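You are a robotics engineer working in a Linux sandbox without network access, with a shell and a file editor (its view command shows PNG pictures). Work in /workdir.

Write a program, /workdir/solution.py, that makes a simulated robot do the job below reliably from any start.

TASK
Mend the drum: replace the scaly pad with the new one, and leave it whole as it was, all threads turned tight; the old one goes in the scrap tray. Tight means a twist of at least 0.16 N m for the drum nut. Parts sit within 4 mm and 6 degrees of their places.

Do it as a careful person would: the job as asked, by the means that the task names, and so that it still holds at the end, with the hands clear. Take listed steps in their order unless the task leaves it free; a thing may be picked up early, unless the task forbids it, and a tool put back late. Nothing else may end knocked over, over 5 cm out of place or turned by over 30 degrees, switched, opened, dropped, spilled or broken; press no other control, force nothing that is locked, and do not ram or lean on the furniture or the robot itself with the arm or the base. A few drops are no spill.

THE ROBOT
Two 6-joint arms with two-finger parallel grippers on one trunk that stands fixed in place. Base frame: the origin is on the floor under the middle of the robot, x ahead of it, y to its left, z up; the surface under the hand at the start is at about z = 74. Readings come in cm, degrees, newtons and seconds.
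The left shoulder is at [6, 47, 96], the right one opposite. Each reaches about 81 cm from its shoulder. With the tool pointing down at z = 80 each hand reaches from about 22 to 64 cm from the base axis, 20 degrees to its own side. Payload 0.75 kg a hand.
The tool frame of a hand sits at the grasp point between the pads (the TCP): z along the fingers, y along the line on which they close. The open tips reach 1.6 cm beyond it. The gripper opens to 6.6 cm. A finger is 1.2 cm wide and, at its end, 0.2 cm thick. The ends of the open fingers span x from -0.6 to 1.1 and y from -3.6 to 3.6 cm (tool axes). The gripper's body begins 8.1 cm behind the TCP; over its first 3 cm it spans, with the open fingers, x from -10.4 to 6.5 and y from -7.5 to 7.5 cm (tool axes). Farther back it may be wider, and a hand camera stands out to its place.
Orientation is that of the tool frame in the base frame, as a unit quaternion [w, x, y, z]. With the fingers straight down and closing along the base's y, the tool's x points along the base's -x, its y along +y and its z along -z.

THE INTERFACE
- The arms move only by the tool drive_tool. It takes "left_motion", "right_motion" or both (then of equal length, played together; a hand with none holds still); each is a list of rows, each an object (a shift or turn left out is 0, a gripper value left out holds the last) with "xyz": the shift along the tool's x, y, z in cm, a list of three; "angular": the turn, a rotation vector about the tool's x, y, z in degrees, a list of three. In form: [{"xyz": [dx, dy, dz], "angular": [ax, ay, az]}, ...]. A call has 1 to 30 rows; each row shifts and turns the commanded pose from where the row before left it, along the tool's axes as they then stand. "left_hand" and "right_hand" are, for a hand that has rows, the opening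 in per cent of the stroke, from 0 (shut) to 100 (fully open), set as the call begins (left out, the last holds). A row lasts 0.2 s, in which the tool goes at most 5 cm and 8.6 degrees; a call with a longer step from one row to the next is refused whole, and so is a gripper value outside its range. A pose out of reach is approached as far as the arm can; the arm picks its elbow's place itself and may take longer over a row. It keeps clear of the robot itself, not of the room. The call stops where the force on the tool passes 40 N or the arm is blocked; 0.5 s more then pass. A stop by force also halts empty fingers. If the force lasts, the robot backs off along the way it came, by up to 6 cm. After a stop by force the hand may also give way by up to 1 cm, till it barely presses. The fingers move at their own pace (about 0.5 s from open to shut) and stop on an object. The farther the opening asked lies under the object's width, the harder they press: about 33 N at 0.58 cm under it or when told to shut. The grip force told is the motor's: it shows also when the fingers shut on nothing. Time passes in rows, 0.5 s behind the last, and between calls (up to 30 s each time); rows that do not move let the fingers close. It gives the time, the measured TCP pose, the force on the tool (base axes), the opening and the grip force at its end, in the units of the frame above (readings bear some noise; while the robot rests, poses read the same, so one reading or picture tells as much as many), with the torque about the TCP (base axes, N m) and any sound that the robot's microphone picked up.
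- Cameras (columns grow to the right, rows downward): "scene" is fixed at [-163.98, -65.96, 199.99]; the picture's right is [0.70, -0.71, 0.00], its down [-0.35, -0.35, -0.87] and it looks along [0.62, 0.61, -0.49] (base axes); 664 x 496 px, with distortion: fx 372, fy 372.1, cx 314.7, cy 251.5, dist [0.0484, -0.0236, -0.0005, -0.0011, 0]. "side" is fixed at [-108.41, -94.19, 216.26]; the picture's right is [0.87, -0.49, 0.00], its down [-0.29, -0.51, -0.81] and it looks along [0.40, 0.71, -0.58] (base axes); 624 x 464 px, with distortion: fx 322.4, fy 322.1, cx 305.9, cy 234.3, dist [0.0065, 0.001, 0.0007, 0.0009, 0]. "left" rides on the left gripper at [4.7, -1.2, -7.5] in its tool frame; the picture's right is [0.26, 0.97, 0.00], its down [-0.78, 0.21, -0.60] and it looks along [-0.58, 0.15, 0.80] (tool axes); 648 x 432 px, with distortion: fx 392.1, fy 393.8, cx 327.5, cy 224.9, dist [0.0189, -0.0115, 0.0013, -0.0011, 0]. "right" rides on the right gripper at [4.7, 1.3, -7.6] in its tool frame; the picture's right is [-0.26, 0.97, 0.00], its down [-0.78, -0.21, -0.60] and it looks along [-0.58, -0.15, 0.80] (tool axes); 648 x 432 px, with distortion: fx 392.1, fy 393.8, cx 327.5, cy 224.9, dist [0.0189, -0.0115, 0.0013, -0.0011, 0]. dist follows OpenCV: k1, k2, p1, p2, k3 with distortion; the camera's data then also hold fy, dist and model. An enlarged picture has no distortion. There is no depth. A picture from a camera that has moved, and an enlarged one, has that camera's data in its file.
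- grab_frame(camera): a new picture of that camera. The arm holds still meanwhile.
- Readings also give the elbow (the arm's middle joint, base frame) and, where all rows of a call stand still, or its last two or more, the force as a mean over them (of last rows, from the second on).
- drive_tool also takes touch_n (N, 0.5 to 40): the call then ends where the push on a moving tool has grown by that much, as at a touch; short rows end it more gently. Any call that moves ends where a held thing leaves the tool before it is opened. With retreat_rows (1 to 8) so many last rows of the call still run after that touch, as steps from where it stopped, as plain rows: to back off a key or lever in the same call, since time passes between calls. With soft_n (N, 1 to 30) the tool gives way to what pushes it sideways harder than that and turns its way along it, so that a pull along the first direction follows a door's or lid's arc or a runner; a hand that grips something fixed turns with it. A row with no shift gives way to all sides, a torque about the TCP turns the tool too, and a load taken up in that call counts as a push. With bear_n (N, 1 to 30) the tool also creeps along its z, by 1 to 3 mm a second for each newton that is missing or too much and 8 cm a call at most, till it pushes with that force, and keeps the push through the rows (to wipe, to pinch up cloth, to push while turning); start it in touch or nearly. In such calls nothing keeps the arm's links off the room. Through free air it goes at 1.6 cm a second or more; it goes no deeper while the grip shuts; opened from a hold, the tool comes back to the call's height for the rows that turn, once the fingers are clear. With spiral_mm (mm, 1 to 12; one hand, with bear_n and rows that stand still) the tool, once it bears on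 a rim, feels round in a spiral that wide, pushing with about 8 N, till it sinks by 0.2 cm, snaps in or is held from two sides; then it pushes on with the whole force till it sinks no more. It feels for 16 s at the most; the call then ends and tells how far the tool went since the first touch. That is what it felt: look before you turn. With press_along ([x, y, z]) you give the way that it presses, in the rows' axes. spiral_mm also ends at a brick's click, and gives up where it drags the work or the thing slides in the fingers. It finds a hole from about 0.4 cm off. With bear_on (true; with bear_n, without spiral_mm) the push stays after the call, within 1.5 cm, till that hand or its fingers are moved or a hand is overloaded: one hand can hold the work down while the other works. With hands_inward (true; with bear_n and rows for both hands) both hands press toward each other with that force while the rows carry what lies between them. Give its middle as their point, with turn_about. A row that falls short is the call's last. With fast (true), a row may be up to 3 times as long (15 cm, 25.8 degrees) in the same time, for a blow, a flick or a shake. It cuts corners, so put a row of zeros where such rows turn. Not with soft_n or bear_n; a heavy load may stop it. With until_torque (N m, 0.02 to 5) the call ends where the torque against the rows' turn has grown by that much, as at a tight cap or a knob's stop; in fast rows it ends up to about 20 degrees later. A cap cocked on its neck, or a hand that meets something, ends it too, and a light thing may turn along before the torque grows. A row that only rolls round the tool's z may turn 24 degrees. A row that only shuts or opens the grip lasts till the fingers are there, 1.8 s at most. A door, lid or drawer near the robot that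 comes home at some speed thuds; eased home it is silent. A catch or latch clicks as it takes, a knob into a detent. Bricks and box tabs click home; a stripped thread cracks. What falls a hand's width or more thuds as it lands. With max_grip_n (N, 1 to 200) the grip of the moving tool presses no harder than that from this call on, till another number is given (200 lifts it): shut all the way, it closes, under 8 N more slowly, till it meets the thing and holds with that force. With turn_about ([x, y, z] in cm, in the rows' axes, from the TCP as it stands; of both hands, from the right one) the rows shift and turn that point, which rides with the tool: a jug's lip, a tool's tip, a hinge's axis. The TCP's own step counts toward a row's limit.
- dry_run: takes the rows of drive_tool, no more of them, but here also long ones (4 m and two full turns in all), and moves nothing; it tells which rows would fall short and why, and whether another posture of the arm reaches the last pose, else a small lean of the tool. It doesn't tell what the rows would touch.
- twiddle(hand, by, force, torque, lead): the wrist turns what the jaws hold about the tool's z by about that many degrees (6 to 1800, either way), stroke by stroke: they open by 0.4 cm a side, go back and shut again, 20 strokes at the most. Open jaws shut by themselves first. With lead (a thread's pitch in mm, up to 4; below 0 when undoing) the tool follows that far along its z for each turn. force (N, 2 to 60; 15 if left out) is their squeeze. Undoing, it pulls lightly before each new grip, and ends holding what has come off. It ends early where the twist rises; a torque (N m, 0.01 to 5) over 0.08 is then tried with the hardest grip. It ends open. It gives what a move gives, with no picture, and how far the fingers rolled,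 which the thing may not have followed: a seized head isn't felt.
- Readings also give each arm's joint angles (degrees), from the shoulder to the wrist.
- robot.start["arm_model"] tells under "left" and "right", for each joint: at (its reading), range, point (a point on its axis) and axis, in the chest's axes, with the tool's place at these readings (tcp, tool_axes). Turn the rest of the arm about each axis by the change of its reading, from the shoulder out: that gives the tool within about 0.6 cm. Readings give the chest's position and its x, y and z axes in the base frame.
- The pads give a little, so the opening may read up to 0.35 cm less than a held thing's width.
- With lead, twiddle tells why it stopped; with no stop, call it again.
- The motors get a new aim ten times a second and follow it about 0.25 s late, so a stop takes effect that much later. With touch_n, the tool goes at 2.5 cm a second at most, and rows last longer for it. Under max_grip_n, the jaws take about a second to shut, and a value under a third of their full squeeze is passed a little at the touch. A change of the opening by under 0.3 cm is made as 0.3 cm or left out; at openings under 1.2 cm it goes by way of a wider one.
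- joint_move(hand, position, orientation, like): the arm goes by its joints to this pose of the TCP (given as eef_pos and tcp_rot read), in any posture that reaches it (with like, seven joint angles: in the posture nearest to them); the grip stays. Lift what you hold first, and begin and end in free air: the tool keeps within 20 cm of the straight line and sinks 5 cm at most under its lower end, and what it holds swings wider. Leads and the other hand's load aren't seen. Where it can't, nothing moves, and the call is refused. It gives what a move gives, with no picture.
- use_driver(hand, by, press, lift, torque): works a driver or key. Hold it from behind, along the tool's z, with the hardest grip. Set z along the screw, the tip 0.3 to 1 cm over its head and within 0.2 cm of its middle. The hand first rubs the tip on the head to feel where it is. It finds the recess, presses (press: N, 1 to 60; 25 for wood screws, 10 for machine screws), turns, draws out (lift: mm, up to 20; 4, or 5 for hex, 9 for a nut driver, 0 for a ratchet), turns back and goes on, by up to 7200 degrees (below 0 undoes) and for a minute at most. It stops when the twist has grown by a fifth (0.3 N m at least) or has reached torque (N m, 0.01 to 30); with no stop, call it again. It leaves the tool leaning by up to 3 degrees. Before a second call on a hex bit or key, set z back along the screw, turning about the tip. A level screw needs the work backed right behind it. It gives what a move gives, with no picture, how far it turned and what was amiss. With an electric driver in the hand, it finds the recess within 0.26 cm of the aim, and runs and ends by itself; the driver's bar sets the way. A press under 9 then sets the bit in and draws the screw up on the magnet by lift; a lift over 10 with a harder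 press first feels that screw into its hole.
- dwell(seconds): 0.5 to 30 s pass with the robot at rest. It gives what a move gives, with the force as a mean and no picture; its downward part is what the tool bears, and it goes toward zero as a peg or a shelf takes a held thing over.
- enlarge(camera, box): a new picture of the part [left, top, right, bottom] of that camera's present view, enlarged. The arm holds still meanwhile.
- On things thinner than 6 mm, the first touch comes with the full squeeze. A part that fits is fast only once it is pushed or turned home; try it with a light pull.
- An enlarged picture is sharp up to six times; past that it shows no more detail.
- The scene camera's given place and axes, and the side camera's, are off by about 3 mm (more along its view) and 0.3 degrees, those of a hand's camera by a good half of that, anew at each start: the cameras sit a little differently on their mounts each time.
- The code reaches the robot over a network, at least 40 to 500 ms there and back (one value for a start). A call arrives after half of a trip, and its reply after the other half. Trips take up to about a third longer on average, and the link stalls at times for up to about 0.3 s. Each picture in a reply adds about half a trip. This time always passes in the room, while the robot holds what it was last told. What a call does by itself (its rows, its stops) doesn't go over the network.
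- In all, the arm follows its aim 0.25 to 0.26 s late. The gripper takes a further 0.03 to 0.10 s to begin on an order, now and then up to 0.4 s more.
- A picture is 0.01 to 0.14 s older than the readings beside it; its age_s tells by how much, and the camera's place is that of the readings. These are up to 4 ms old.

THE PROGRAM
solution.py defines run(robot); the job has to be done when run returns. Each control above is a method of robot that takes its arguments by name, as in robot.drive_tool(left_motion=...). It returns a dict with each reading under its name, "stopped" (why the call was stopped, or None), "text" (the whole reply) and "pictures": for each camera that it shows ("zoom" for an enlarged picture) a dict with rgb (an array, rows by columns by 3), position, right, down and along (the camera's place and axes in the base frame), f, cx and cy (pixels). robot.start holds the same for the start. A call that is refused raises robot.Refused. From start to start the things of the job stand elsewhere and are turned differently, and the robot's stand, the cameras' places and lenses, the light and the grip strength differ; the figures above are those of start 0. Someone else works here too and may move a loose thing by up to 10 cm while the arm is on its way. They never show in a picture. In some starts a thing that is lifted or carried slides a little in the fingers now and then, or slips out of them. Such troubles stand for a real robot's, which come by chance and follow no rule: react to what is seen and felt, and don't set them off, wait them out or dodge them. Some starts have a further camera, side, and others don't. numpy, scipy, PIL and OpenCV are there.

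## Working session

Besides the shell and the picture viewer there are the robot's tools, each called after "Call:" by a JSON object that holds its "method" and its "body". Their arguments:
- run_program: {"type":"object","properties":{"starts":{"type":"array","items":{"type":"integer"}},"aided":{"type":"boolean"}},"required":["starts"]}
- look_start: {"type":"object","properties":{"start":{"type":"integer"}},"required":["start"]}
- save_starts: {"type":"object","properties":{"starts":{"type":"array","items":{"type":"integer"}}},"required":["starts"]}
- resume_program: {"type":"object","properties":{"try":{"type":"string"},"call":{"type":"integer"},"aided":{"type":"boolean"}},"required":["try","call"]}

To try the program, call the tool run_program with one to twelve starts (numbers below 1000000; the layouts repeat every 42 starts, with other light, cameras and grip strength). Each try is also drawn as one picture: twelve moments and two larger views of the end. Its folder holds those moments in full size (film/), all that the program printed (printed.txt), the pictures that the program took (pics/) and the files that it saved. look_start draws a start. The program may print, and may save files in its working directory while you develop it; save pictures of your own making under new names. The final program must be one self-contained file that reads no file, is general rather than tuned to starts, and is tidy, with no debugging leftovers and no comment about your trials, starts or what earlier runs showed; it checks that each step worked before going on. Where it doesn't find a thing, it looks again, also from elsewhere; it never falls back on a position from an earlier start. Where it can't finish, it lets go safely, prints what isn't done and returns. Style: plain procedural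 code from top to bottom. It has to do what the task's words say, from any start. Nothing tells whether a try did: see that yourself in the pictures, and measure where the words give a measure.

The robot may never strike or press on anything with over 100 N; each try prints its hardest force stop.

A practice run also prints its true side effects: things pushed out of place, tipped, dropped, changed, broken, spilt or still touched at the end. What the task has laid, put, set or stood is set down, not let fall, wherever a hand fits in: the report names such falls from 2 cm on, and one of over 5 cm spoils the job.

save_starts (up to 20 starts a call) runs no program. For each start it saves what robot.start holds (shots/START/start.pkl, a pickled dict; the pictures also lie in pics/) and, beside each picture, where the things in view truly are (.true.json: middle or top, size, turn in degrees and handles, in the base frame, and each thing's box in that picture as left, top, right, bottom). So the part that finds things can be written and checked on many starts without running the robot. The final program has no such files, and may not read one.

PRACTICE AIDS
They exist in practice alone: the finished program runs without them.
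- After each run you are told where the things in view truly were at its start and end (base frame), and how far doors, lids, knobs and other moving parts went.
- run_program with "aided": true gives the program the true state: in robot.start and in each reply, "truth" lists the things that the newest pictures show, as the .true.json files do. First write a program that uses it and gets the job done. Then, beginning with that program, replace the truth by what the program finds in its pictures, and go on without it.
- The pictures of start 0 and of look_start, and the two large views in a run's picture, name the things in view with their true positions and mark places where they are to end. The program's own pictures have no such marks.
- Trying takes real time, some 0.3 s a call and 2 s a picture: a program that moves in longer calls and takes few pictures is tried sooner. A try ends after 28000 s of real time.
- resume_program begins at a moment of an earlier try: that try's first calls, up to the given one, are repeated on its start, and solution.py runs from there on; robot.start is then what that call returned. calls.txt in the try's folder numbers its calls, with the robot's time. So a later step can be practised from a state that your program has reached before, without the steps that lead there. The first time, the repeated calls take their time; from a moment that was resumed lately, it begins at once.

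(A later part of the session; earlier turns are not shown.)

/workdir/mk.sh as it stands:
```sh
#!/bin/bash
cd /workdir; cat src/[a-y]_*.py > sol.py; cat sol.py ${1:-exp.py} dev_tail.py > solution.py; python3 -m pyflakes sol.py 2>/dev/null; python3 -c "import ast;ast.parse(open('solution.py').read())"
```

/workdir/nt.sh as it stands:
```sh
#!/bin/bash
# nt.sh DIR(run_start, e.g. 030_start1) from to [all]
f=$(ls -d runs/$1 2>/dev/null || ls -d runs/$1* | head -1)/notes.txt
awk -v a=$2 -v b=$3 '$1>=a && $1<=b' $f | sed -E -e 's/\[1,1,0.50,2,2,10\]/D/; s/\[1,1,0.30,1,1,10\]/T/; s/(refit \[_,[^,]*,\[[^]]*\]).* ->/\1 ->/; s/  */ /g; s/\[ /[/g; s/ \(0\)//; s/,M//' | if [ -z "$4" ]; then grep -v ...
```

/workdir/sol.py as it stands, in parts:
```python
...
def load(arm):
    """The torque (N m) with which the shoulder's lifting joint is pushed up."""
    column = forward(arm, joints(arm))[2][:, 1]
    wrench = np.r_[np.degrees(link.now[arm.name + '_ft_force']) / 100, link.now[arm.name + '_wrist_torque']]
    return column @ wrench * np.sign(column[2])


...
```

```bash
cd /workdir; ./mk.sh; cat src/d_calib.py src/e_survey.py
```

```text
# ---------------------------------------------------------------- calibration

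def note_sighting(arm, view, wheel):
    arm.sightings.append((view.q, view.rot.T @ (wheel.p - view.tcp), view.rot.T @ wheel.rot[:, 2]))


def sighted(arm, sighting, offset):
    """The wheel's foot and axis by one sighting, if the joints read wrong by offset."""
    q, foot, axis = sighting
    p, rot, _ = forward(arm, q + offset)
    return p + rot @ foot, rot @ axis


def fit_offsets(arms):
    """Find the errors of the joint readings that make all sightings show one upright wheel."""
    def misses(x):
        result = [x[2:] / 1.8]
        for arm, offset in zip(arms, x[2:].reshape(-1, 6)):
            for sighting in arm.sightings:
                foot, axis = sighted(arm, sighting, offset)
                result += [(foot - [x[0], x[1], WHEEL.seat]) / .1, axis[:2] / .006]
        return np.concatenate(result)

    first = sighted(arms[0], arms[0].sightings[0], arms[0].offset)[0]
    x = least_squares(misses, np.r_[first[:2], np.zeros(6 * len(arms))], loss='soft_l1', f_scale=2).x
    for arm, offset in zip(arms, x[2:].reshape(-1, 6)):
        arm.offset = offset
        arm.drum = sighted(arm, arm.sightings[-1], offset)[0]
    return misses(x)


def view_from(arm, target, pitch, distance, swing=0):
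    """Look at target from that distance, with the fingers raised by at least pitch."""
    ray = arm.eye_axes @ [0, -.2, .98]
    for pitch in range(pitch, 65, 3):
        rot = pointing(bearing(arm, target) + swing, pitch)
        p = target - rot @ (distance * ray + arm.eye)
        if stretch(arm, p, rot) < 57.5:
            break
    try:
        go_over(arm, p, rot, opening=STROKE)
    except OutOfReach:
        pass
    return look(arm)


def find_drum(arms, arm):
    """Search the table for the drum's wheel, and calibrate the arm on a first view of it."""
    gazes = [other.drum for other in arms if other.drum is not None]
    gazes += [np.array([x, y, WHEEL.seat]) for x, y in ((41, 0), (41, -15), (41, 15), (30, 0), (54, 0))]
    for gaze in gazes:
        view = view_from(arm, gaze, 0, 36)
        wheel = locate(view, WHEEL, gaze, 16, UNKNOWN, stack(ORDER[1:], []))
        if wheel and wheel.seen > .6:
            note_sighting(arm, view, wheel)
            fit_offsets([other for other in arms if other.sightings])
            return
    raise Trouble('the drum was not found')


def calibrate(arms, arm):
    rest_of_stack = stack(ORDER[1:], [])
    arm.sightings, arm.offset = [], np.zeros(6)
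    find_drum(arms, arm)
    for pitch, distance, swing in ((24, 25, 0), (5, 27, -30 * arm.side), (5, 27, 30 * arm.side), (0, 24, 0)):
        view = view_from(arm, arm.drum + 1.2 * UP, pitch, distance, swing)
        wheel = locate(view, WHEEL, arm.drum, 4, UNKNOWN, rest_of_stack)
        if wheel:
            note_sighting(arm, view, wheel)
            fit_offsets([other for other in arms if other.sightings])
    if len(arm.sightings) < 3:
        raise Trouble('the %s arm could not be calibrated' % arm.name)



# ---------------------------------------------------------------- the surroundings

def bare_table(views, centre):
    """A map round centre: its places, and how far from each the smooth, bare table top goes on."""
    bare, rough = False, False
    for view in views:
        places, colours, free = plan(view, centre, 24, .5)
        free = cv2.erode(free.astype(np.uint8), np.ones((3, 3)), borderValue=0) > 0
        shades, tints = np.log(colours + 4), tint(colours)
        slope = np.hypot(cv2.Sobel(shades, cv2.CV_32F, 1, 0), cv2.Sobel(shades, cv2.CV_32F, 0, 1)).max(2) / 8
        near = free & (np.linalg.norm(places - centre, axis=2) < 11) & (np.linalg.norm(tints - TABLE_TINT, axis=2) < .4)
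        usual = np.median(tints[near], axis=0) if near.any() else TABLE_TINT
        bare = bare | free & (np.linalg.norm(tints - usual, axis=2) < .08)
        rough = rough | free & (slope > .014)
    return places, .5 * cv2.distanceTransform(cv2.medianBlur(np.uint8(bare & ~rough), 3), cv2.DIST_L2, 5)


def choose_places(arm, parts, margin=3.5):
    """Give each part a free place on the table beside the board, with that margin if there is so much.
    Where none is seen, the parts keep the places they have."""
    centre = at_height(arm.drum + [0, 52 * arm.side, 0], TABLE)
    views = []
    for swing in (-12, 12, 0, -25, 25):
        target = at_height(arm.shoulder + 36 * heading(bearing(arm, centre) + swing), TABLE)
        views.append(view_from(arm, target, -10, 40))
        places, room = bare_table(views, centre)
        away = np.linalg.norm((places - arm.shoulder)[..., :2], axis=2)
        room *= (places[..., 0] > 31) & (away > 28) & (away < 50) & (np.linalg.norm((places - PAD.place)[..., :2], axis=2) > 18)
        for other in ORDER:
            if other not in parts:
                taken = other.home if other.home is not None and off_axle(arm, other.place) < 4 else other.place
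                room = np.minimum(room, np.linalg.norm(places - taken, axis=2) - other.face[0] - 1)
        chosen = []
        for part in sorted(parts, key=lambda part: -part.face[0]):
            size = part.face[0]
            score = np.minimum(room - size, margin) - .04 * np.abs(away - 31 - 2 * size)
            best = np.unravel_index(score.argmax(), score.shape)
            if room[best] > size + 2:
                chosen.append((part, places[best]))
            room = np.minimum(room, np.linalg.norm(places - places[best], axis=2) - size - 1)
        if len(views) > 1 and len(chosen) == len(parts):
            for part, place in chosen:
                part.home = place
            return
    if any(part.home is None for part in parts):
        raise Trouble('there is no free place on the table for the parts')


def seek(arm, part, foot, radius, shape=None, play=ON_TABLE):
    """Find an upright part near a place, looking from further sides if need be. None if it isn't there."""
    distance = 20 + 2.6 * part.face[0]
    for x, y in ((0, 0), (0, 1), (0, -1), (1, 0), (-1, 0), (1, 1), (1, -1)):
        target = foot + part.face[1] * UP + .6 * radius * np.array([x, y, 0])
        found = locate(view_from(arm, target, 0, distance), part, foot, radius, play, shape)
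        if found and found.seen > .55:
            return found


def search(arm, part, *where, **how):
    found = seek(arm, part, *where, **how)
    if not found:
        raise Trouble('the %s was not found' % part.name)
    return found


def find_tray(arm):
    """Make the middle of the scrap tray's floor the old pad's home. If that pad now hides it, the home stays."""
    for x, y in ((0, 26), (0, 33), (0, 19), (7, 26), (-7, 26)):
        centre = at_height(arm.drum + [x, y * arm.side, 0], BOARD + 2.2)
        places, colours, free = plan(view_from(arm, centre, -5, 42), centre, 26, .4)
        red = np.uint8(free & (np.linalg.norm(tint(colours) - TRAY_TINT, axis=2) < .42))
        count, labels, stats, _ = cv2.connectedComponentsWithStats(cv2.morphologyEx(red, cv2.MORPH_OPEN, np.ones((3, 3))))
        if count > 1:
            patch = places[labels == 1 + stats[1:, cv2.CC_STAT_AREA].argmax()]
            middle, size, _ = cv2.minAreaRect(patch[:, :2].astype(np.float32))
            if 16.5 < min(size) and max(size) < 22:
                OLD_PAD.home = at_height(middle, BOARD + .4)
                return
    if OLD_PAD.home is None:
        raise Trouble('the scrap tray was not found')
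```

Call:
{"method": "run_program", "body": {"starts": [55,56,57,58,59,60,61,62,63,64,65,66], "aided": true}}

```text
start 55: the program ran to its end; ended at 985 s after 706 calls; force stops 0; side effects: none; picture: runs/049_start55/film.png
truly, at the start (base frame, cm): new pad middle [42.0, 28.0, 81.2], turned -136.0 degrees; end wheel middle [36.5, -1.0, 90.0], turned -90.0 degrees; thrust collar middle [36.5, -1.0, 91.9], turned -90.0 degrees; drum nut middle [36.5, -1.0, 93.1], turned -90.0 degrees; axle bush middle [36.5, -1.0, 95.0], turned -90.0 degrees; scaly pad middle [36.5, -1.0, 83.4], turned -90.0 degrees; scrap top [36.0, -27.5, 75.6], turned -90.0 degrees; drum cage middle [36.5, -1.0, 85.5], turned -90.0 degrees; scrap tray middle [36.0, -27.5, 76.9], turned -90.0 degrees; drum kit board middle [32.0, -1.0, 75.5], turned -90.0 degrees; drum leaflet middle [63.0, -30.2, 87.3], turned -95.0 degrees
truly, at the end (base frame, cm): new pad middle [36.6, -1.0, 83.4], turned -137.0 degrees; end wheel middle [36.5, -1.0, 90.0], turned -92.0 degrees; thrust collar middle [36.5, -1.0, 91.9], turned -92.0 degrees; drum nut middle [36.5, -1.0, 93.1], turned 21.0 degrees; scaly pad middle [36.1, -27.4, 81.6], turned -89.0 degrees; scrap top [36.0, -27.5, 75.6], turned -90.0 degrees; scrap tray middle [36.0, -27.5, 76.9], turned -90.0 degrees; drum leaflet middle [63.0, -30.2, 87.3], turned -95.0 degrees
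The drum is mended.
calls 706 clock 984.7 cpu 17

start 56: the program ran to its end; ended at 1089 s after 692 calls; force stops 0; side effects: none; picture: runs/049_start56/film.png
truly, at the start (base frame, cm): new pad middle [44.4, 28.6, 81.2], turned -110.0 degrees; end wheel middle [36.5, 4.0, 90.0], turned -90.0 degrees; thrust collar middle [36.5, 4.0, 91.9], turned -90.0 degrees; drum nut middle [36.5, 4.0, 93.1], turned -90.0 degrees; axle bush middle [36.5, 4.0, 95.0], turned -90.0 degrees; scaly pad middle [36.5, 4.0, 83.4], turned -90.0 degrees; scrap top [36.0, -22.5, 75.6], turned -90.0 degrees; drum cage middle [36.5, 4.0, 85.5], turned -90.0 degrees; drum kit board middle [32.0, 4.0, 75.5], turned -90.0 degrees; scrap tray middle [36.0, -22.5, 76.9], turned -90.0 degrees
truly, at the end (base frame, cm): new pad middle [36.4, 3.9, 83.4], turned -108.0 degrees; end wheel middle [36.4, 4.0, 90.0], turned -88.0 degrees; thrust collar middle [36.4, 4.0, 91.9], turned -80.0 degrees; drum nut middle [36.5, 4.0, 93.1], turned 107.0 degrees; axle bush middle [36.5, 4.0, 95.0], turned -91.0 degrees; scaly pad middle [35.7, -22.4, 81.6], turned -87.0 degrees; scrap top [36.0, -22.5, 75.6], turned -90.0 degrees; scrap tray middle [36.0, -22.5, 76.9], turned -90.0 degrees; drum leaflet middle [63.6, -19.9, 87.3], turned -98.0 degrees; drum cage middle [36.5, 4.0, 85.5], turned -92.0 degrees
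The drum is mended.
calls 692 clock 1088.8 cpu 20

start 57: the program ran to its end; ended at 937 s after 731 calls; force stops 0; side effects: none; picture: runs/049_start57/film.png
truly, at the start (base frame, cm): new pad middle [36.2, 29.2, 81.2], turned -141.0 degrees; end wheel middle [36.5, -6.0, 90.0], turned -90.0 degrees; thrust collar middle [36.5, -6.0, 91.9], turned -90.0 degrees; drum nut middle [36.5, -6.0, 93.1], turned -90.0 degrees; scaly pad middle [36.5, -6.0, 83.4], turned -90.0 degrees; scrap top [36.0, -32.5, 75.6], turned -90.0 degrees; drum cage middle [36.5, -6.0, 85.5], turned -90.0 degrees; scrap tray middle [36.0, -32.5, 76.9], turned -90.0 degrees; drum kit board middle [32.0, -6.0, 75.5], turned -90.0 degrees; drum leaflet middle [62.3, -35.5, 87.3], turned -84.0 degrees
truly, at the end (base frame, cm): new pad middle [36.5, -6.0, 83.4], turned -142.0 degrees; end wheel middle [36.5, -5.9, 90.0], turned -90.0 degrees; drum nut middle [36.5, -6.0, 93.1], turned 33.0 degrees; scaly pad middle [35.8, -32.3, 81.6], turned -90.0 degrees; scrap top [36.0, -32.5, 75.6], turned -90.0 degrees; scrap tray middle [36.0, -32.5, 76.9], turned -90.0 degrees; drum leaflet middle [62.3, -35.5, 87.3], turned -84.0 degrees; drum cage middle [36.5, -6.0, 85.5], turned -92.0 degrees
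The drum is mended.
calls 731 clock 937.4 cpu 19

start 58: the program ran to its end; ended at 970 s after 733 calls; force stops 0; side effects: none; picture: runs/049_start58/film.png
truly, at the start (base frame, cm): new pad middle [39.0, 17.4, 81.2], turned -60.0 degrees; end wheel middle [36.5, -1.0, 90.0], turned -90.0 degrees; drum nut middle [36.5, -1.0, 93.1], turned -90.0 degrees; scaly pad middle [36.5, -1.0, 83.4], turned -90.0 degrees; scrap top [36.0, -27.5, 75.6], turned -90.0 degrees; drum cage middle [36.5, -1.0, 85.5], turned -90.0 degrees; drum kit board middle [32.0, -1.0, 75.5], turned -90.0 degrees; scrap tray middle [36.0, -27.5, 76.9], turned -90.0 degrees
truly, at the end (base frame, cm): new pad middle [36.5, -1.1, 83.4], turned -63.0 degrees; end wheel middle [36.5, -1.0, 90.0], turned -91.0 degrees; drum nut middle [36.5, -1.0, 93.1], turned -8.0 degrees; scaly pad middle [36.2, -27.8, 81.6], turned -86.0 degrees; scrap top [36.0, -27.5, 75.6], turned -90.0 degrees; scrap tray middle [36.0, -27.5, 76.9], turned -90.0 degrees; drum leaflet middle [66.1, -28.1, 87.3], turned -93.0 degrees
The drum is mended.
calls 733 clock 970.4 cpu 17

start 59: the program ran to its end; ended at 894 s after 526 calls; force stops 0; side effects: dr cage was pushed out of place; picture: runs/049_start59/film.png
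truly, at the start (base frame, cm): new pad middle [43.5, 27.9, 81.2], turned -29.0 degrees; end wheel middle [41.5, -6.0, 90.0], turned -90.0 degrees; drum nut middle [41.5, -6.0, 93.1], turned -90.0 degrees; scaly pad middle [41.5, -6.0, 83.4], turned -90.0 degrees; scrap top [41.0, -32.5, 75.6], turned -90.0 degrees; drum cage middle [41.5, -6.0, 85.5], turned -90.0 degrees; drum kit board middle [37.0, -6.0, 75.5], turned -90.0 degrees; scrap tray middle [41.0, -32.5, 76.9], turned -90.0 degrees
truly, at the end (base frame, cm): new pad middle [45.1, -9.0, 82.7], turned 148.0 degrees; end wheel middle [48.2, -59.9, 75.4], turned -154.0 degrees; thrust collar middle [37.7, -51.3, 74.5], turned -144.0 degrees; drum nut middle [33.9, -64.5, 74.7], turned -63.0 degrees; scaly pad middle [41.1, -32.7, 81.6], turned -86.0 degrees; scrap top [41.0, -32.5, 75.6], turned -90.0 degrees; scrap tray middle [41.0, -32.5, 76.9], turned -90.0 degrees; drum cage middle [33.0, -8.3, 85.3], turned -105.0 degrees; drum kit board middle [37.0, -6.0, 75.5], turned -90.0 degrees
Mishap: the new pad lies where it cannot be gripped
Mishap: the new pad lies where it cannot be gripped
Mishap: the new pad lies where it cannot be gripped
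Mishap: the new pad lies where it cannot be gripped
Mishap: the new pad lies where it cannot be gripped
Stopped, as the new pad lies where it cannot be gripped.
Not done: fit the new pad; put back the end wheel; put back the thrust collar; put back the drum nut; tighten the drum nut; put back the axle bush
calls 526 clock 893.4 cpu 38

start 60: the program ran to its end; ended at 1008 s after 707 calls; force stops 0; side effects: none; picture: runs/049_start60/film.png
truly, at the start (base frame, cm): new pad middle [42.1, 20.1, 81.2], turned -167.0 degrees; end wheel middle [41.5, 4.0, 90.0], turned -90.0 degrees; drum nut middle [41.5, 4.0, 93.1], turned -90.0 degrees; axle bush middle [41.5, 4.0, 95.0], turned -90.0 degrees; scaly pad middle [41.5, 4.0, 83.4], turned -90.0 degrees; scrap top [41.0, -22.5, 75.6], turned -90.0 degrees; drum cage middle [41.5, 4.0, 85.5], turned -90.0 degrees; scrap tray middle [41.0, -22.5, 76.9], turned -90.0 degrees; drum kit board middle [37.0, 4.0, 75.5], turned -90.0 degrees
truly, at the end (base frame, cm): new pad middle [41.4, 3.9, 83.4], turned -170.0 degrees; end wheel middle [41.4, 4.0, 90.0], turned -81.0 degrees; thrust collar middle [41.5, 4.0, 91.9], turned -79.0 degrees; drum nut middle [41.5, 4.0, 93.1], turned -90.0 degrees; axle bush middle [41.5, 4.0, 95.0], turned -91.0 degrees; scaly pad middle [41.1, -22.3, 81.6], turned -88.0 degrees; scrap top [41.0, -22.5, 75.6], turned -90.0 degrees; scrap tray middle [41.0, -22.5, 76.9], turned -90.0 degrees; drum leaflet middle [67.1, -18.4, 87.3], turned -85.0 degrees; drum cage middle [41.5, 4.0, 85.5], turned -92.0 degrees
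The drum is mended.
calls 707 clock 1008.1 cpu 16

start 61: the program ran to its end; ended at 1065 s after 819 calls; force stops 0; side effects: none; picture: runs/049_start61/film.png
truly, at the start (base frame, cm): new pad middle [36.6, 24.3, 81.2], turned 63.0 degrees; end wheel middle [41.5, 4.0, 90.0], turned -90.0 degrees; thrust collar middle [41.5, 4.0, 91.9], turned -90.0 degrees; drum nut middle [41.5, 4.0, 93.1], turned -90.0 degrees; axle bush middle [41.5, 4.0, 95.0], turned -90.0 degrees; scaly pad middle [41.5, 4.0, 83.4], turned -90.0 degrees; scrap top [41.0, -22.5, 75.6], turned -90.0 degrees; drum cage middle [41.5, 4.0, 85.5], turned -90.0 degrees; drum kit board middle [37.0, 4.0, 75.5], turned -90.0 degrees; scrap tray middle [41.0, -22.5, 76.9], turned -90.0 degrees
truly, at the end (base frame, cm): new pad middle [41.6, 3.9, 83.4], turned 57.0 degrees; end wheel middle [41.5, 4.1, 90.0], turned -84.0 degrees; thrust collar middle [41.5, 4.1, 91.9], turned -58.0 degrees; drum nut middle [41.5, 4.0, 93.1], turned 17.0 degrees; axle bush middle [41.5, 4.0, 95.0], turned -93.0 degrees; scaly pad middle [42.1, -22.1, 81.6], turned -90.0 degrees; scrap top [41.0, -22.5, 75.6], turned -90.0 degrees; scrap tray middle [41.0, -22.5, 76.9], turned -90.0 degrees; drum cage middle [41.5, 4.0, 85.5], turned -92.0 degrees
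Mishap: the end wheel slipped out of the fingers
Mishap: the thrust collar slipped out of the fingers
The drum is mended.
calls 819 clock 1065.0 cpu 20

start 62: the program ran to its end; ended at 966 s after 755 calls; force stops 0; side effects: none; picture: runs/049_start62/film.png
truly, at the start (base frame, cm): new pad middle [50.2, 13.1, 81.2], turned -76.0 degrees; end wheel middle [41.5, -6.0, 90.0], turned -90.0 degrees; scaly pad middle [41.5, -6.0, 83.4], turned -90.0 degrees; scrap top [41.0, -32.5, 75.6], turned -90.0 degrees; drum cage middle [41.5, -6.0, 85.5], turned -90.0 degrees; drum kit board middle [37.0, -6.0, 75.5], turned -90.0 degrees; scrap tray middle [41.0, -32.5, 76.9], turned -90.0 degrees
truly, at the end (base frame, cm): new pad middle [41.5, -6.1, 83.4], turned -69.0 degrees; end wheel middle [41.5, -6.0, 90.0], turned -93.0 degrees; scaly pad middle [40.9, -33.2, 81.6], turned -89.0 degrees; scrap top [41.0, -32.5, 75.6], turned -90.0 degrees; scrap tray middle [41.0, -32.5, 76.9], turned -90.0 degrees; drum cage middle [41.5, -6.0, 85.5], turned -92.0 degrees
The drum is mended.
calls 755 clock 966.5 cpu 18

start 63: the program ran to its end; ended at 958 s after 701 calls; force stops 0; side effects: none; picture: runs/049_start63/film.png
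truly, at the start (base frame, cm): new pad middle [41.4, 22.7, 81.2], turned 39.0 degrees; end wheel middle [36.5, 4.0, 90.0], turned -90.0 degrees; thrust collar middle [36.5, 4.0, 91.9], turned -90.0 degrees; drum nut middle [36.5, 4.0, 93.1], turned -90.0 degrees; axle bush middle [36.5, 4.0, 95.0], turned -90.0 degrees; scaly pad middle [36.5, 4.0, 83.4], turned -90.0 degrees; scrap top [36.0, -22.5, 75.6], turned -90.0 degrees; drum cage middle [36.5, 4.0, 85.5], turned -90.0 degrees; drum kit board middle [32.0, 4.0, 75.5], turned -90.0 degrees; scrap tray middle [36.0, -22.5, 76.9], turned -90.0 degrees
truly, at the end (base frame, cm): new pad middle [36.4, 4.0, 83.4], turned 36.0 degrees; end wheel middle [36.5, 3.9, 90.0], turned -82.0 degrees; thrust collar middle [36.6, 4.0, 91.9], turned -82.0 degrees; drum nut middle [36.5, 4.0, 93.1], turned -45.0 degrees; axle bush middle [36.5, 4.0, 95.0], turned -89.0 degrees; scaly pad middle [36.4, -22.6, 81.6], turned -86.0 degrees; scrap top [36.0, -22.5, 75.6], turned -90.0 degrees; scrap tray middle [36.0, -22.5, 76.9], turned -90.0 degrees; drum leaflet middle [66.4, -25.3, 87.3], turned -108.0 degrees; drum cage middle [36.5, 4.0, 85.5], turned -92.0 degrees
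Mishap: the thrust collar slipped out of the fingers
The drum is mended.
calls 701 clock 958.1 cpu 18

start 64: the program ran to its end; ended at 909 s after 652 calls; force stops 0; side effects: none; picture: runs/049_start64/film.png
truly, at the start (base frame, cm): new pad middle [40.6, 25.6, 81.2], turned -96.0 degrees; end wheel middle [36.5, -6.0, 90.0], turned -90.0 degrees; thrust collar middle [36.5, -6.0, 91.9], turned -90.0 degrees; drum nut middle [36.5, -6.0, 93.1], turned -90.0 degrees; scaly pad middle [36.5, -6.0, 83.4], turned -90.0 degrees; scrap top [36.0, -32.5, 75.6], turned -90.0 degrees; drum cage middle [36.5, -6.0, 85.5], turned -90.0 degrees; drum kit board middle [32.0, -6.0, 75.5], turned -90.0 degrees; scrap tray middle [36.0, -32.5, 76.9], turned -90.0 degrees
truly, at the end (base frame, cm): new pad middle [36.4, -6.0, 83.4], turned -100.0 degrees; end wheel middle [36.5, -5.9, 90.0], turned -95.0 degrees; thrust collar middle [36.5, -5.9, 91.9], turned -106.0 degrees; scaly pad middle [36.0, -32.5, 81.6], turned -88.0 degrees; scrap tray middle [36.0, -32.5, 76.9], turned -90.0 degrees; drum leaflet middle [61.8, -39.2, 87.3], turned -96.0 degrees; drum cage middle [36.5, -6.0, 85.5], turned -92.0 degrees
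The drum is mended.
calls 652 clock 909.4 cpu 16

start 65: the program ran to its end; ended at 974 s after 761 calls; force stops 0; side effects: none; picture: runs/049_start65/film.png
truly, at the start (base frame, cm): new pad middle [36.1, 35.7, 81.2], turned -34.0 degrees; end wheel middle [41.5, 4.0, 90.0], turned -90.0 degrees; drum nut middle [41.5, 4.0, 93.1], turned -90.0 degrees; axle bush middle [41.5, 4.0, 95.0], turned -90.0 degrees; scaly pad middle [41.5, 4.0, 83.4], turned -90.0 degrees; scrap top [41.0, -22.5, 75.6], turned -90.0 degrees; drum cage middle [41.5, 4.0, 85.5], turned -90.0 degrees; drum kit board middle [37.0, 4.0, 75.5], turned -90.0 degrees; scrap tray middle [41.0, -22.5, 76.9], turned -90.0 degrees
truly, at the end (base frame, cm): new pad middle [41.4, 3.9, 83.4], turned -39.0 degrees; end wheel middle [41.5, 3.9, 90.0], turned -86.0 degrees; drum nut middle [41.5, 4.0, 93.1], turned 29.0 degrees; axle bush middle [41.5, 4.0, 95.0], turned -94.0 degrees; scaly pad middle [41.3, -22.5, 81.6], turned -90.0 degrees; scrap tray middle [41.0, -22.5, 76.9], turned -90.0 degrees; drum cage middle [41.5, 4.0, 85.5], turned -93.0 degrees
Mishap: the drum nut slipped out of the fingers
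The drum is mended.
calls 761 clock 974.4 cpu 23

start 66: the program ran to its end; ended at 1258 s after 777 calls; force stops 0; side effects: none; picture: runs/049_start66/film.png
truly, at the start (base frame, cm): new pad middle [36.3, 24.4, 81.2], turned -46.0 degrees; end wheel middle [41.5, 4.0, 90.0], turned -90.0 degrees; thrust collar middle [41.5, 4.0, 91.9], turned -90.0 degrees; drum nut middle [41.5, 4.0, 93.1], turned -90.0 degrees; axle bush middle [41.5, 4.0, 95.0], turned -90.0 degrees; scaly pad middle [41.5, 4.0, 83.4], turned -90.0 degrees; scrap top [41.0, -22.5, 75.6], turned -90.0 degrees; drum cage middle [41.5, 4.0, 85.5], turned -90.0 degrees; drum kit board middle [37.0, 4.0, 75.5], turned -90.0 degrees; scrap tray middle [41.0, -22.5, 76.9], turned -90.0 degrees
truly, at the end (base frame, cm): new pad middle [41.4, 4.0, 83.4], turned -51.0 degrees; end wheel middle [41.5, 4.0, 90.0], turned -76.0 degrees; thrust collar middle [41.5, 4.0, 91.9], turned -79.0 degrees; drum nut middle [41.5, 4.0, 93.1], turned 18.0 degrees; axle bush middle [41.5, 4.0, 95.0], turned -91.0 degrees; scaly pad middle [41.7, -22.7, 81.6], turned -88.0 degrees; scrap top [41.0, -22.5, 75.6], turned -90.0 degrees; scrap tray middle [41.0, -22.5, 76.9], turned -90.0 degrees; drum cage middle [41.5, 4.0, 85.5], turned -92.0 degrees
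Mishap: the thrust collar slipped out of the fingers
The drum is mended.
calls 777 clock 1257.4 cpu 19
```

```bash
cd /workdir; a=$(grep "> fit_pad" runs/049_start59/notes.txt | head -1 | awk '{print $1}'); ./nt.sh 049_start59 $a 520 | grep -v "refit" | head -90; python3 ev.py 049 | grep start59
```

```text
 314 516.9 locate_pad [_,new pad] -> <[43.69 27.77 75.09] t[-0.3 -0.2] seen 1.00 sup 0.99> new pad [43.5, 27.9, 81.2] t0
 314 516.9 see_pad -> None (2) 
 322 530.9 pinch_pad -> True (8) 
 324 536.7 raise_pad -> None (2) 
 332 554.4 slide -> False (4) 
 341 565.6 ease [left] -> None (9) [44.83 -2.39 98.46] load -0.6
 344 570.7 slip_on -> None (20) 
 346 572.8 locate_pad [_,new pad] -> <[41.83 -6.33 85.78] t[-7. 15.2] seen 1.00 sup 0.97> new pad [40.8, -4.4, 91.4] t17
 348 578.8 locate_pad [_,new pad] -> <[41.78 -6.23 85.75] t[-6.9 15.1] seen 1.00 sup 0.96> new pad [40.8, -4.4, 91.4] t17
 348 578.8 see_pad -> None (4) 
 353 589.8 pinch_pad -> True (5) 
 357 595.6 slide -> True (4) 
 359 602.0 raise_pad -> None (6) 
 369 620.2 dive [left,2.50] -> False (6) [45.43 31.79 87.67] load 2.4
 371 622.6 ease [left] -> None (2) [45.44 31.77 87.67] load 0.5
 374 628.0 stand_pad -> None (15) 
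 377 631.1 locate_pad [_,new pad] -> <[43.48 27.39 75.12] t[-0.5 -0.1] seen 1.00 sup 0.98> new pad [43.1, 27.6, 81.2] t0
 377 631.1 see_pad -> None (3) 
 386 646.0 pinch_pad -> True (9) 
 388 652.2 raise_pad -> None (2) 
 398 673.4 settle [left,[45.49 -2.64 96.47],0.15,0.50,2] -> False (2) miss [0.76 0.49 0.76] [-0.4 -0.7 0.9]
 398 673.4 slide -> False (5) 
 407 684.6 ease [left] -> None (9) [44.37 -2.82 97.74] load 0.5
 410 689.6 slip_on -> None (22) 
 412 691.7 locate_pad [_,new pad] -> None new pad [29.7, -3.6, 89.4] t56
 414 698.2 locate_pad [_,new pad] -> None new pad [29.7, -3.6, 89.4] t56
 416 706.4 locate_pad [_,new pad] -> <[34.59 -5.86 86.15] t[-44.1 18.6] seen 0.64 sup 0.78> new pad [29.7, -3.6, 89.4] t56
 418 712.7 locate_pad [_,new pad] -> <[34.4 -5.71 86.1 ] t[-43.8 18.9] seen 1.00 sup 0.99> new pad [29.7, -3.6, 89.4] t56
 418 712.7 see_pad -> None (8) 
 422 722.2 pinch_pad -> False (4) 
 425 729.0 locate_pad [_,new pad] -> <[34.45 -5.64 86.02] t[-43.8 18.8] seen 1.00 sup 0.98> new pad [29.7, -3.6, 89.4] t56
 425 729.0 see_pad -> None (3) 
 435 748.5 settle [left,[27.27 3.08 92.7 ],0.10,0.15,6] -> False (6) miss [-0.06 0.06 -0.2 ] [0.1 -0.2 -0. ]
 436 750.8 pinch_pad -> True (11) 
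 438 758.6 raise_pad -> None (2) 
 448 776.0 dive [left,2.50] -> False (7) [44.35 22.2 87.61] load 3.0
 451 779.8 ease [left] -> None (3) [44.33 22.17 87.7 ] load -0.1
 454 784.7 stand_pad -> None (16) 
 457 788.8 locate_pad [_,new pad] -> <[44.02 27.69 75.11] t[-0.4 -0.2] seen 1.00 sup 0.98> new pad [43.7, 27.8, 81.2] t0
 457 788.8 see_pad -> None (3) 
 464 801.1 pinch_pad -> True (7) 
 466 806.9 raise_pad -> None (2) 
 473 821.1 settle [left,[45.49 -2.64 97.67],0.15,0.50,2] -> False (2) miss [0.25 0.27 -0.06] [0.4 0. 0.1]
 482 835.1 settle [left,[45.49 -2.64 92.72],0.15,0.50,2] -> False (2) miss [-0.59 -0.3 -0.67] [0.2 0.4 -0.7]
 487 842.0 settle [left,[45.49 -2.64 90.25],0.15,0.50,2] -> False (2) miss [0.15 0.16 0.04] [0.3 0.1 0.2]
 487 842.0 slide -> True (18) 
 491 847.0 dive [left,1.50] -> False (4) [45.68 -2.47 89.39] load 3.2
 496 853.4 ease [left] -> None (5) [45.37 -2.7 90.04] load -0.1
 499 858.4 slip_on -> None (33) 
 502 861.5 locate_pad [_,new pad] -> <[43.95 -8.34 77.16] t[13.6 -8.8] seen 1.00 sup 0.94> new pad [45.1, -9.0, 82.7] t17
 504 867.5 locate_pad [_,new pad] -> <[44.19 -8.24 77.21] t[13.3 -8.9] seen 1.00 sup 0.97> new pad [45.1, -9.0, 82.7] t17
 504 867.5 see_pad -> None (5) 
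 504 867.5 x pinch_pad Trouble('the new pad lies where it cannot be gripped')
 504 867.5 x fit_pad Trouble('the new pad lies where it cannot be gripped')
 506 870.8 free_hand -> None (2) 
 508 871.8 locate_pad [_,new pad] -> <[43.87 -8.11 77.08] t[13.6 -9.2] seen 1.00 sup 0.95> new pad [45.1, -9.0, 82.7] t17
 508 871.8 see_pad -> None (2) 
 508 871.8 x pinch_pad Trouble('the new pad lies where it cannot be gripped')
 508 871.8 x fit_pad Trouble('the new pad lies where it cannot be gripped')
 510 875.1 free_hand -> None (2) 
 512 876.2 locate_pad [_,new pad] -> <[43.96 -8.18 77.13] t[13.6 -9.6] seen 1.00 sup 0.94> new pad [45.1, -9.0, 82.7] t17
 512 876.2 see_pad -> None (2) 
 512 876.2 x pinch_pad Trouble('the new pad lies where it cannot be gripped')
 512 876.2 x fit_pad Trouble('the new pad lies where it cannot be gripped')
 514 879.6 free_hand -> None (2) 
 516 880.6 locate_pad [_,new pad] -> <[43.92 -8.17 77.15] t[13.5 -9.1] seen 1.00 sup 0.92> new pad [45.1, -9.0, 82.7] t17
 516 880.6 see_pad -> None (2) 
 516 880.6 x pinch_pad Trouble('the new pad lies where it cannot be gripped')
 516 880.6 x fit_pad Trouble('the new pad lies where it cannot be gripped')
 518 884.0 free_hand -> None (2) 
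 520 885.0 locate_pad [_,new pad] -> <[43.96 -8.13 77.13] t[13.6 -9.1] seen 1.00 sup 0.96> new pad [45.1, -9.0, 82.7] t17
 520 885.0 see_pad -> None (2) 
 520 885.0 x pinch_pad Trouble('the new pad lies where it cannot be gripped')
 520 885.0 x fit_pad Trouble('the new pad lies where it cannot be gripped')
049_start59 JUMP drum cage 355 -> 356 [41.6 -5.8 86.3] [41.6 -6.  87.9] tilt 2 tcp dist 13.5 -> 14.8 ['slide', 'travel']
049_start59 JUMP drum cage 357 -> 358 [41.6 -5.9 89. ] [40.5 -6.6 87.1] tilt 0 tcp dist 13.7 -> 25.3 ['raise_pad', 'travel']
049_start59 JUMP new pad 408 -> 409 [39.6 -5.9 93. ] [29.9 -2.7 89.4] tilt 57 tcp dist 7.2 -> 11.1 ['slip_on', 'travel']
049_start59 JUMP drum cage 408 -> 409 [38.6 -7.4 87.1] [34.6 -5.1 86. ] tilt 34 tcp dist 12.8 -> 17.2 ['slip_on', 'travel']
049_start59 JUMP drum cage 437 -> 438 [34.3 -5.2 86. ] [35.8 -1.9 86. ] tilt 35 tcp dist 17.5 -> 28.4 ['raise_pad', 'travel']
049_start59 JUMP drum cage 468 -> 469 [35.6 -2.1 86. ] [34.4 -6.  86. ] tilt 33 tcp dist 18.1 -> 17.3 ['slip_on', 'settle']
049_start59 SLIDE new pad 475 [-0.7  -0.53 -1.12] tilt 18 20 ['slip_on', 'slide', 'settle']
049_start59 JUMP drum cage 474 -> 475 [34.1 -7.3 85.9] [31.5 -7.8 85.8] tilt 48 tcp dist 16.9 -> 16.2 ['slide', 'settle']
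049_start59 SLIDE new pad 481 [1.43 1.39 2.19] tilt 27 19 ['slip_on', 'slide', 'settle']
049_start59 JUMP drum cage 480 -> 481 [32.8 -7.9 86. ] [31.7 -6.9 85.2] tilt 16 tcp dist 15.9 -> 13.6 ['slide', 'settle']
049_start59 JUMP new pad 497 -> 498 [43.4 -8.1 84. ] [45.1 -9.  82.7] tilt 17 tcp dist 8.3 -> 12.7 ['slip_on', 'travel']
```

```bash
cd /workdir; cat > tmp/padtr2.py <<'E'
import sys, pickle, numpy as np
d,a,b=sys.argv[1],int(sys.argv[2]),int(sys.argv[3])
f=open('runs/'+d+'/log.pkl','rb'); h='left'; T={}
while True:
    try: n,nm,k,r=pickle.load(f)
    except EOFError: break
    for t in r.get('truth') or []: T[t['name']]=t
    if a<=n<=b and h+'_opening' in r:
        p,c=T['new pad'],T['drum cage']
        print(n,r['where'][-2:],r[h+'_eef_pos'],r[h+'_opening'],r[h+'_grip_force'],r[h+'_ft_force'],'pad',p['centre'],p['tilt'],p.get('foot_top_z'),'cage',c['centre'],c['tilt'])
E
python3 tmp/padtr2.py 049_start59 320 345; echo; python3 tmp/padtr2.py 049_start59 385 410; ./nt.sh 049_start59 322 333 all
```

```text
320 ['pinch_pad', 'settle'] [46.93, 30.51, 86.97] 3.3 0.1 [0.7, -0.4, 2.2] pad [43.5, 27.9, 81.2] 0 [75.2, 87.2] cage [41.5, -6.0, 85.5] 0
321 ['pinch_pad', 'settle'] [46.78, 30.44, 86.82] 3.3 0.1 [0.8, 0.2, 3.0] pad [43.5, 27.9, 81.2] 0 [75.2, 87.2] cage [41.5, -6.0, 85.5] 0
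322 ['pinch_pad', 'grip'] [46.75, 30.44, 86.76] 1.96 1.7 [-0.8, 0.8, 0.4] pad [43.3, 28.1, 81.3] 1 [75.1, 87.5] cage [41.5, -6.0, 85.5] 0
323 ['raise_pad', 'travel'] [46.72, 30.69, 93.71] 1.86 1.8 [-0.3, -0.6, -3.7] pad [44.0, 27.7, 87.9] 8 [81.0, 94.9] cage [41.5, -6.0, 85.5] 0
324 ['raise_pad', 'travel'] [47.26, 31.43, 111.43] 1.84 1.4 [0.4, -0.3, -1.6] pad [44.4, 27.9, 105.8] 10 [98.8, 112.8] cage [41.5, -6.0, 85.5] 0
325 ['slip_on', 'travel'] [45.47, -3.02, 111.03] 1.76 1.4 [-4.3, 6.3, -4.1] pad [42.6, -6.5, 104.9] 10 [97.7, 112.1] cage [41.5, -6.0, 85.5] 0
326 ['slip_on', 'travel'] [45.34, -2.71, 100.63] 1.76 1.0 [0.2, -0.9, 0.9] pad [42.7, -6.2, 94.6] 11 [87.4, 101.7] cage [41.5, -6.0, 85.5] 0
327 ['slip_on', 'settle'] [45.39, -2.75, 100.08] 1.76 1.6 [0.6, -0.2, 1.6] pad [42.8, -6.2, 94.0] 11 [86.8, 101.2] cage [41.5, -6.0, 85.5] 0
328 ['slip_on', 'settle'] [45.15, -2.88, 99.36] 1.76 0.9 [-1.8, 1.7, 0.7] pad [42.0, -6.4, 93.8] 6 [86.9, 100.6] cage [41.5, -6.0, 85.5] 0
329 ['slide', 'travel'] [45.42, -2.96, 98.82] 1.76 3.7 [3.0, -0.8, 6.1] pad [42.0, -6.4, 93.5] 5 [86.8, 100.2] cage [41.5, -6.0, 85.5] 0
330 ['slide', 'settle'] [45.3, -2.9, 98.41] 1.76 3.5 [3.1, -1.7, 6.0] pad [41.6, -6.3, 93.3] 5 [86.7, 99.8] cage [41.4, -5.9, 85.6] 1
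331 ['slide', 'travel'] [45.36, -2.86, 97.26] 1.9 5.8 [1.2, 0.9, 10.2] pad [41.4, -6.1, 92.4] 6 [85.7, 99.2] cage [41.5, -6.0, 85.5] 0
332 ['slide', 'settle'] [45.16, -2.84, 96.61] 1.98 4.0 [0.0, 3.7, 9.2] pad [41.2, -5.8, 92.0] 5 [85.3, 98.7] cage [41.5, -6.0, 85.5] 0
333 ['slip_on', 'ease'] [45.13, -2.87, 96.72] 1.98 4.2 [2.8, -0.9, 9.9] pad [41.2, -5.8, 92.2] 5 [85.5, 98.8] cage [41.5, -6.0, 85.5] 0
334 ['slip_on', 'ease'] [45.12, -2.86, 96.97] 1.98 3.6 [2.6, -0.6, 8.6] pad [41.1, -5.7, 92.5] 5 [85.8, 99.1] cage [41.5, -6.0, 85.5] 0
335 ['slip_on', 'ease'] [44.97, -2.82, 97.06] 1.96 3.8 [2.4, -3.2, 5.8] pad [41.0, -5.6, 92.5] 4 [86.0, 99.0] cage [41.5, -6.0, 85.5] 0
336 ['slip_on', 'ease'] [44.9, -2.81, 97.18] 1.96 3.0 [4.3, -3.6, 5.8] pad [41.0, -5.6, 92.6] 4 [86.2, 99.1] cage [41.5, -6.0, 85.5] 0
337 ['slip_on', 'ease'] [44.76, -2.75, 97.3] 1.96 3.4 [2.0, -2.1, 4.1] pad [40.9, -5.6, 92.8] 4 [86.4, 99.2] cage [41.5, -6.0, 85.5] 0
338 ['slip_on', 'ease'] [44.77, -2.76, 97.56] 1.94 2.0 [3.0, -3.3, 2.8] pad [40.8, -5.5, 93.1] 4 [86.6, 99.6] cage [41.5, -6.0, 85.5] 0
339 ['slip_on', 'ease'] [44.7, -2.66, 97.68] 1.92 1.9 [2.8, -1.4, 1.8] pad [40.8, -5.5, 93.2] 4 [86.7, 99.7] cage [41.5, -6.0, 85.5] 0
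340 ['slip_on', 'ease'] [44.6, -2.61, 97.87] 1.92 1.5 [1.3, -2.3, 1.1] pad [40.7, -5.4, 93.4] 4 [86.8, 100.0] cage [41.5, -6.0, 85.5] 0
341 ['slip_on', 'ease'] [44.49, -2.62, 97.91] 1.92 1.5 [2.1, -2.8, -1.0] pad [40.6, -5.4, 93.4] 4 [86.8, 99.9] cage [41.5, -6.0, 85.5] 0
342 ['slip_on', 'grip'] [44.47, -2.65, 97.97] 3.32 0.0 [2.4, -3.9, -0.7] pad [40.8, -4.4, 91.4] 17 [83.2, 99.7] cage [41.5, -6.0, 85.5] 0
343 ['slip_on', 'travel'] [43.8, -1.88, 103.32] 3.32 0.2 [0.9, -2.5, -1.3] pad [40.8, -4.4, 91.4] 17 [83.2, 99.6] cage [41.5, -6.0, 85.5] 0
344 ['slip_on', 'travel'] [42.96, -0.24, 105.84] 3.32 0.1 [4.3, -5.9, 1.0] pad [40.8, -4.4, 91.4] 17 [83.2, 99.6] cage [41.5, -6.0, 85.5] 0
345 ['see_pad', 'travel'] [30.42, 4.95, 112.74] 6.6 0.1 [-2.5, 5.8, -3.2] pad [40.8, -4.4, 91.4] 17 [83.2, 99.6] cage [41.5, -6.0, 85.5] 0

385 ['pinch_pad', 'settle'] [46.54, 30.09, 86.82] 3.26 0.0 [-2.5, -0.9, -1.0] pad [43.1, 27.6, 81.2] 0 [75.2, 87.2] cage [40.5, -6.6, 87.1] 0
386 ['pinch_pad', 'grip'] [46.69, 30.22, 86.86] 1.88 1.8 [-1.2, 0.3, 0.6] pad [43.3, 27.7, 81.4] 2 [75.1, 87.7] cage [40.5, -6.6, 87.1] 0
387 ['raise_pad', 'travel'] [46.87, 30.53, 93.99] 1.78 1.5 [0.5, -0.3, -3.7] pad [43.7, 27.8, 88.5] 2 [82.2, 94.8] cage [40.5, -6.6, 87.1] 0
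388 ['raise_pad', 'travel'] [47.12, 31.05, 111.53] 1.76 1.4 [0.2, 0.1, -1.5] pad [43.6, 27.8, 106.2] 3 [99.8, 112.6] cage [40.5, -6.6, 87.1] 0
389 ['slip_on', 'travel'] [45.42, -3.0, 111.1] 1.72 1.5 [-4.2, 6.0, -3.6] pad [41.8, -6.2, 105.2] 2 [98.9, 111.6] cage [40.5, -6.6, 87.1] 0
390 ['slip_on', 'travel'] [45.51, -2.74, 100.44] 1.72 1.0 [0.1, 0.3, 2.3] pad [41.9, -5.9, 94.8] 1 [88.7, 101.0] cage [40.0, -6.6, 87.1] 3
391 ['slip_on', 'settle'] [45.34, -2.83, 99.93] 1.76 3.4 [1.4, -1.5, 2.3] pad [41.4, -6.1, 94.7] 5 [88.1, 101.4] cage [39.4, -6.8, 87.2] 6
392 ['slip_on', 'settle'] [45.05, -2.92, 99.53] 1.82 5.0 [1.6, -3.0, 5.1] pad [40.9, -6.2, 94.5] 7 [87.7, 101.3] cage [39.1, -6.7, 87.1] 8
393 ['slip_on', 'settle'] [45.28, -2.85, 99.66] 1.78 3.7 [-0.8, 2.0, -0.4] pad [41.2, -6.1, 94.6] 7 [87.8, 101.4] cage [39.4, -6.6, 87.1] 6
394 ['slide', 'travel'] [45.17, -2.87, 98.9] 1.88 4.8 [0.6, 0.3, 4.0] pad [40.8, -6.2, 94.2] 10 [87.0, 101.4] cage [39.3, -6.8, 87.2] 6
395 ['slide', 'travel'] [45.04, -2.99, 97.4] 2.14 4.9 [-0.4, 1.2, 5.2] pad [40.4, -6.3, 93.2] 15 [85.6, 100.9] cage [39.0, -7.1, 87.2] 8
396 ['slide', 'travel'] [45.76, -2.77, 96.98] 2.22 5.7 [0.1, 2.5, 10.2] pad [41.2, -6.3, 93.0] 17 [85.0, 101.0] cage [39.7, -7.3, 87.2] 5
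397 ['slide', 'settle'] [45.85, -2.6, 96.8] 2.24 3.7 [2.8, 0.7, 14.0] pad [41.3, -6.3, 93.0] 18 [84.8, 101.2] cage [39.9, -7.6, 87.2] 6
398 ['slide', 'settle'] [45.88, -2.42, 96.68] 2.26 5.0 [3.4, 5.0, 14.9] pad [41.3, -6.2, 92.9] 18 [84.7, 101.2] cage [39.9, -7.5, 87.2] 5
399 ['slip_on', 'ease'] [45.79, -2.34, 96.6] 2.3 5.6 [3.3, 2.4, 13.8] pad [41.3, -6.1, 92.9] 19 [84.6, 101.2] cage [39.8, -7.5, 87.2] 5
400 ['slip_on', 'ease'] [45.75, -2.33, 96.57] 2.28 5.8 [3.2, 3.0, 11.6] pad [41.2, -6.1, 92.9] 19 [84.6, 101.2] cage [39.8, -7.5, 87.2] 5
401 ['slip_on', 'ease'] [45.71, -2.26, 96.56] 2.28 4.9 [5.3, 0.0, 9.5] pad [41.2, -6.1, 92.9] 19 [84.6, 101.2] cage [39.7, -7.5, 87.2] 5
402 ['slip_on', 'ease'] [45.66, -2.26, 96.56] 2.3 5.0 [4.5, -0.5, 6.5] pad [41.1, -6.1, 92.9] 19 [84.6, 101.2] cage [39.7, -7.5, 87.2] 5
403 ['slip_on', 'ease'] [45.42, -2.33, 96.64] 2.28 4.9 [4.5, -0.6, 5.9] pad [40.9, -6.1, 92.9] 18 [84.6, 101.2] cage [39.5, -7.5, 87.2] 5
404 ['slip_on', 'ease'] [45.05, -2.59, 96.78] 2.26 4.3 [4.7, -2.2, 4.2] pad [40.6, -6.3, 93.0] 17 [84.8, 101.2] cage [39.2, -7.6, 87.2] 6
405 ['slip_on', 'ease'] [44.77, -2.74, 96.91] 2.24 3.5 [3.5, -2.9, 3.8] pad [40.3, -6.4, 93.0] 16 [84.9, 101.1] cage [39.1, -7.7, 87.2] 7
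406 ['slip_on', 'ease'] [44.46, -2.85, 97.03] 2.22 2.7 [4.4, -2.7, 2.3] pad [40.0, -6.5, 93.0] 16 [85.0, 101.1] cage [38.9, -7.7, 87.2] 8
407 ['slip_on', 'ease'] [44.01, -3.05, 97.2] 2.2 2.2 [4.3, -5.2, 0.9] pad [39.6, -6.6, 93.1] 14 [85.2, 101.0] cage [38.6, -7.8, 87.2] 10
408 ['slip_on', 'grip'] [43.89, -3.1, 97.11] 3.3 0.1 [3.5, -3.7, 0.0] pad [39.6, -5.9, 93.0] 16 [84.9, 101.2] cage [38.6, -7.4, 87.1] 9
409 ['slip_on', 'travel'] [43.41, -2.31, 102.17] 3.3 0.1 [1.3, -0.1, -1.7] pad [29.9, -2.7, 89.4] 57 [78.8, 100.0] cage [34.6, -5.1, 86.0] 34
410 ['slip_on', 'travel'] [42.41, -0.72, 105.26] 3.3 0.0 [4.5, -5.3, 0.9] pad [29.7, -3.6, 89.4] 56 [78.7, 100.0] cage [34.4, -5.7, 85.9] 34
 322 530.9 grip [left,0,3] -> 1.96 (1) 1.70
 322 530.9 pinch_pad -> True (8) 
 322 530.9 > raise_pad [left]
 323 533.4 travel [left,[47.4 31.24 94.26],1.00] -> True (1) miss [-0.14 -0.04 0.09] [0. 0.1 -0.1]
 324 536.7 travel [left,[47.4 31.24 112.32],1.50] -> True (1) miss [-0. 0.14 -0.09] [0.3 0.1 0.1]
 324 536.7 raise_pad -> None (2) 
 324 536.7 > slip_on [left]
 325 541.2 travel [left,[45.49 -2.64 112.35],2.00] -> True (1) miss [0.01 -0.37 -0.8 ] [1.1 -0.1 -0.1]
 326 543.7 travel [left,[45.49 -2.64 101.15],1.50] -> True (1) miss [0.12 0.12 0.02] [0.1 0.2 0.2]
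 328 546.9 settle [left,[45.49 -2.64 100.15],0.10,0.30,8] -> True (2) miss [-0.04 -0.04 -0.25] [0.1 0.7 0. ]
 328 546.9 > slide [left,[45.49 -2.64 90.25]]
 329 548.1 travel [left,[45.49 -2.64 98.53],0.70] -> True (1) miss [0.27 -0.08 0.84] [-0.9 -0.5 0.7]
 330 549.8 settle [left,[45.49 -2.64 98.53],0.15,0.50,2] -> True (1) miss [0.14 -0.01 0.43] [-0.6 -0.5 0.1]
 331 551.9 travel [left,[45.49 -2.64 97.15],0.70] -> True (1) miss [0.25 0.04 0.67] [-0.7 -0.4 0. ]
 332 554.4 settle [left,[45.49 -2.64 97.15],0.15,0.50,2] -> True (1) miss [0.02 0.04 0.02] [0.7 0.2 -0.4]
 332 554.4 slide -> False (4) 
```

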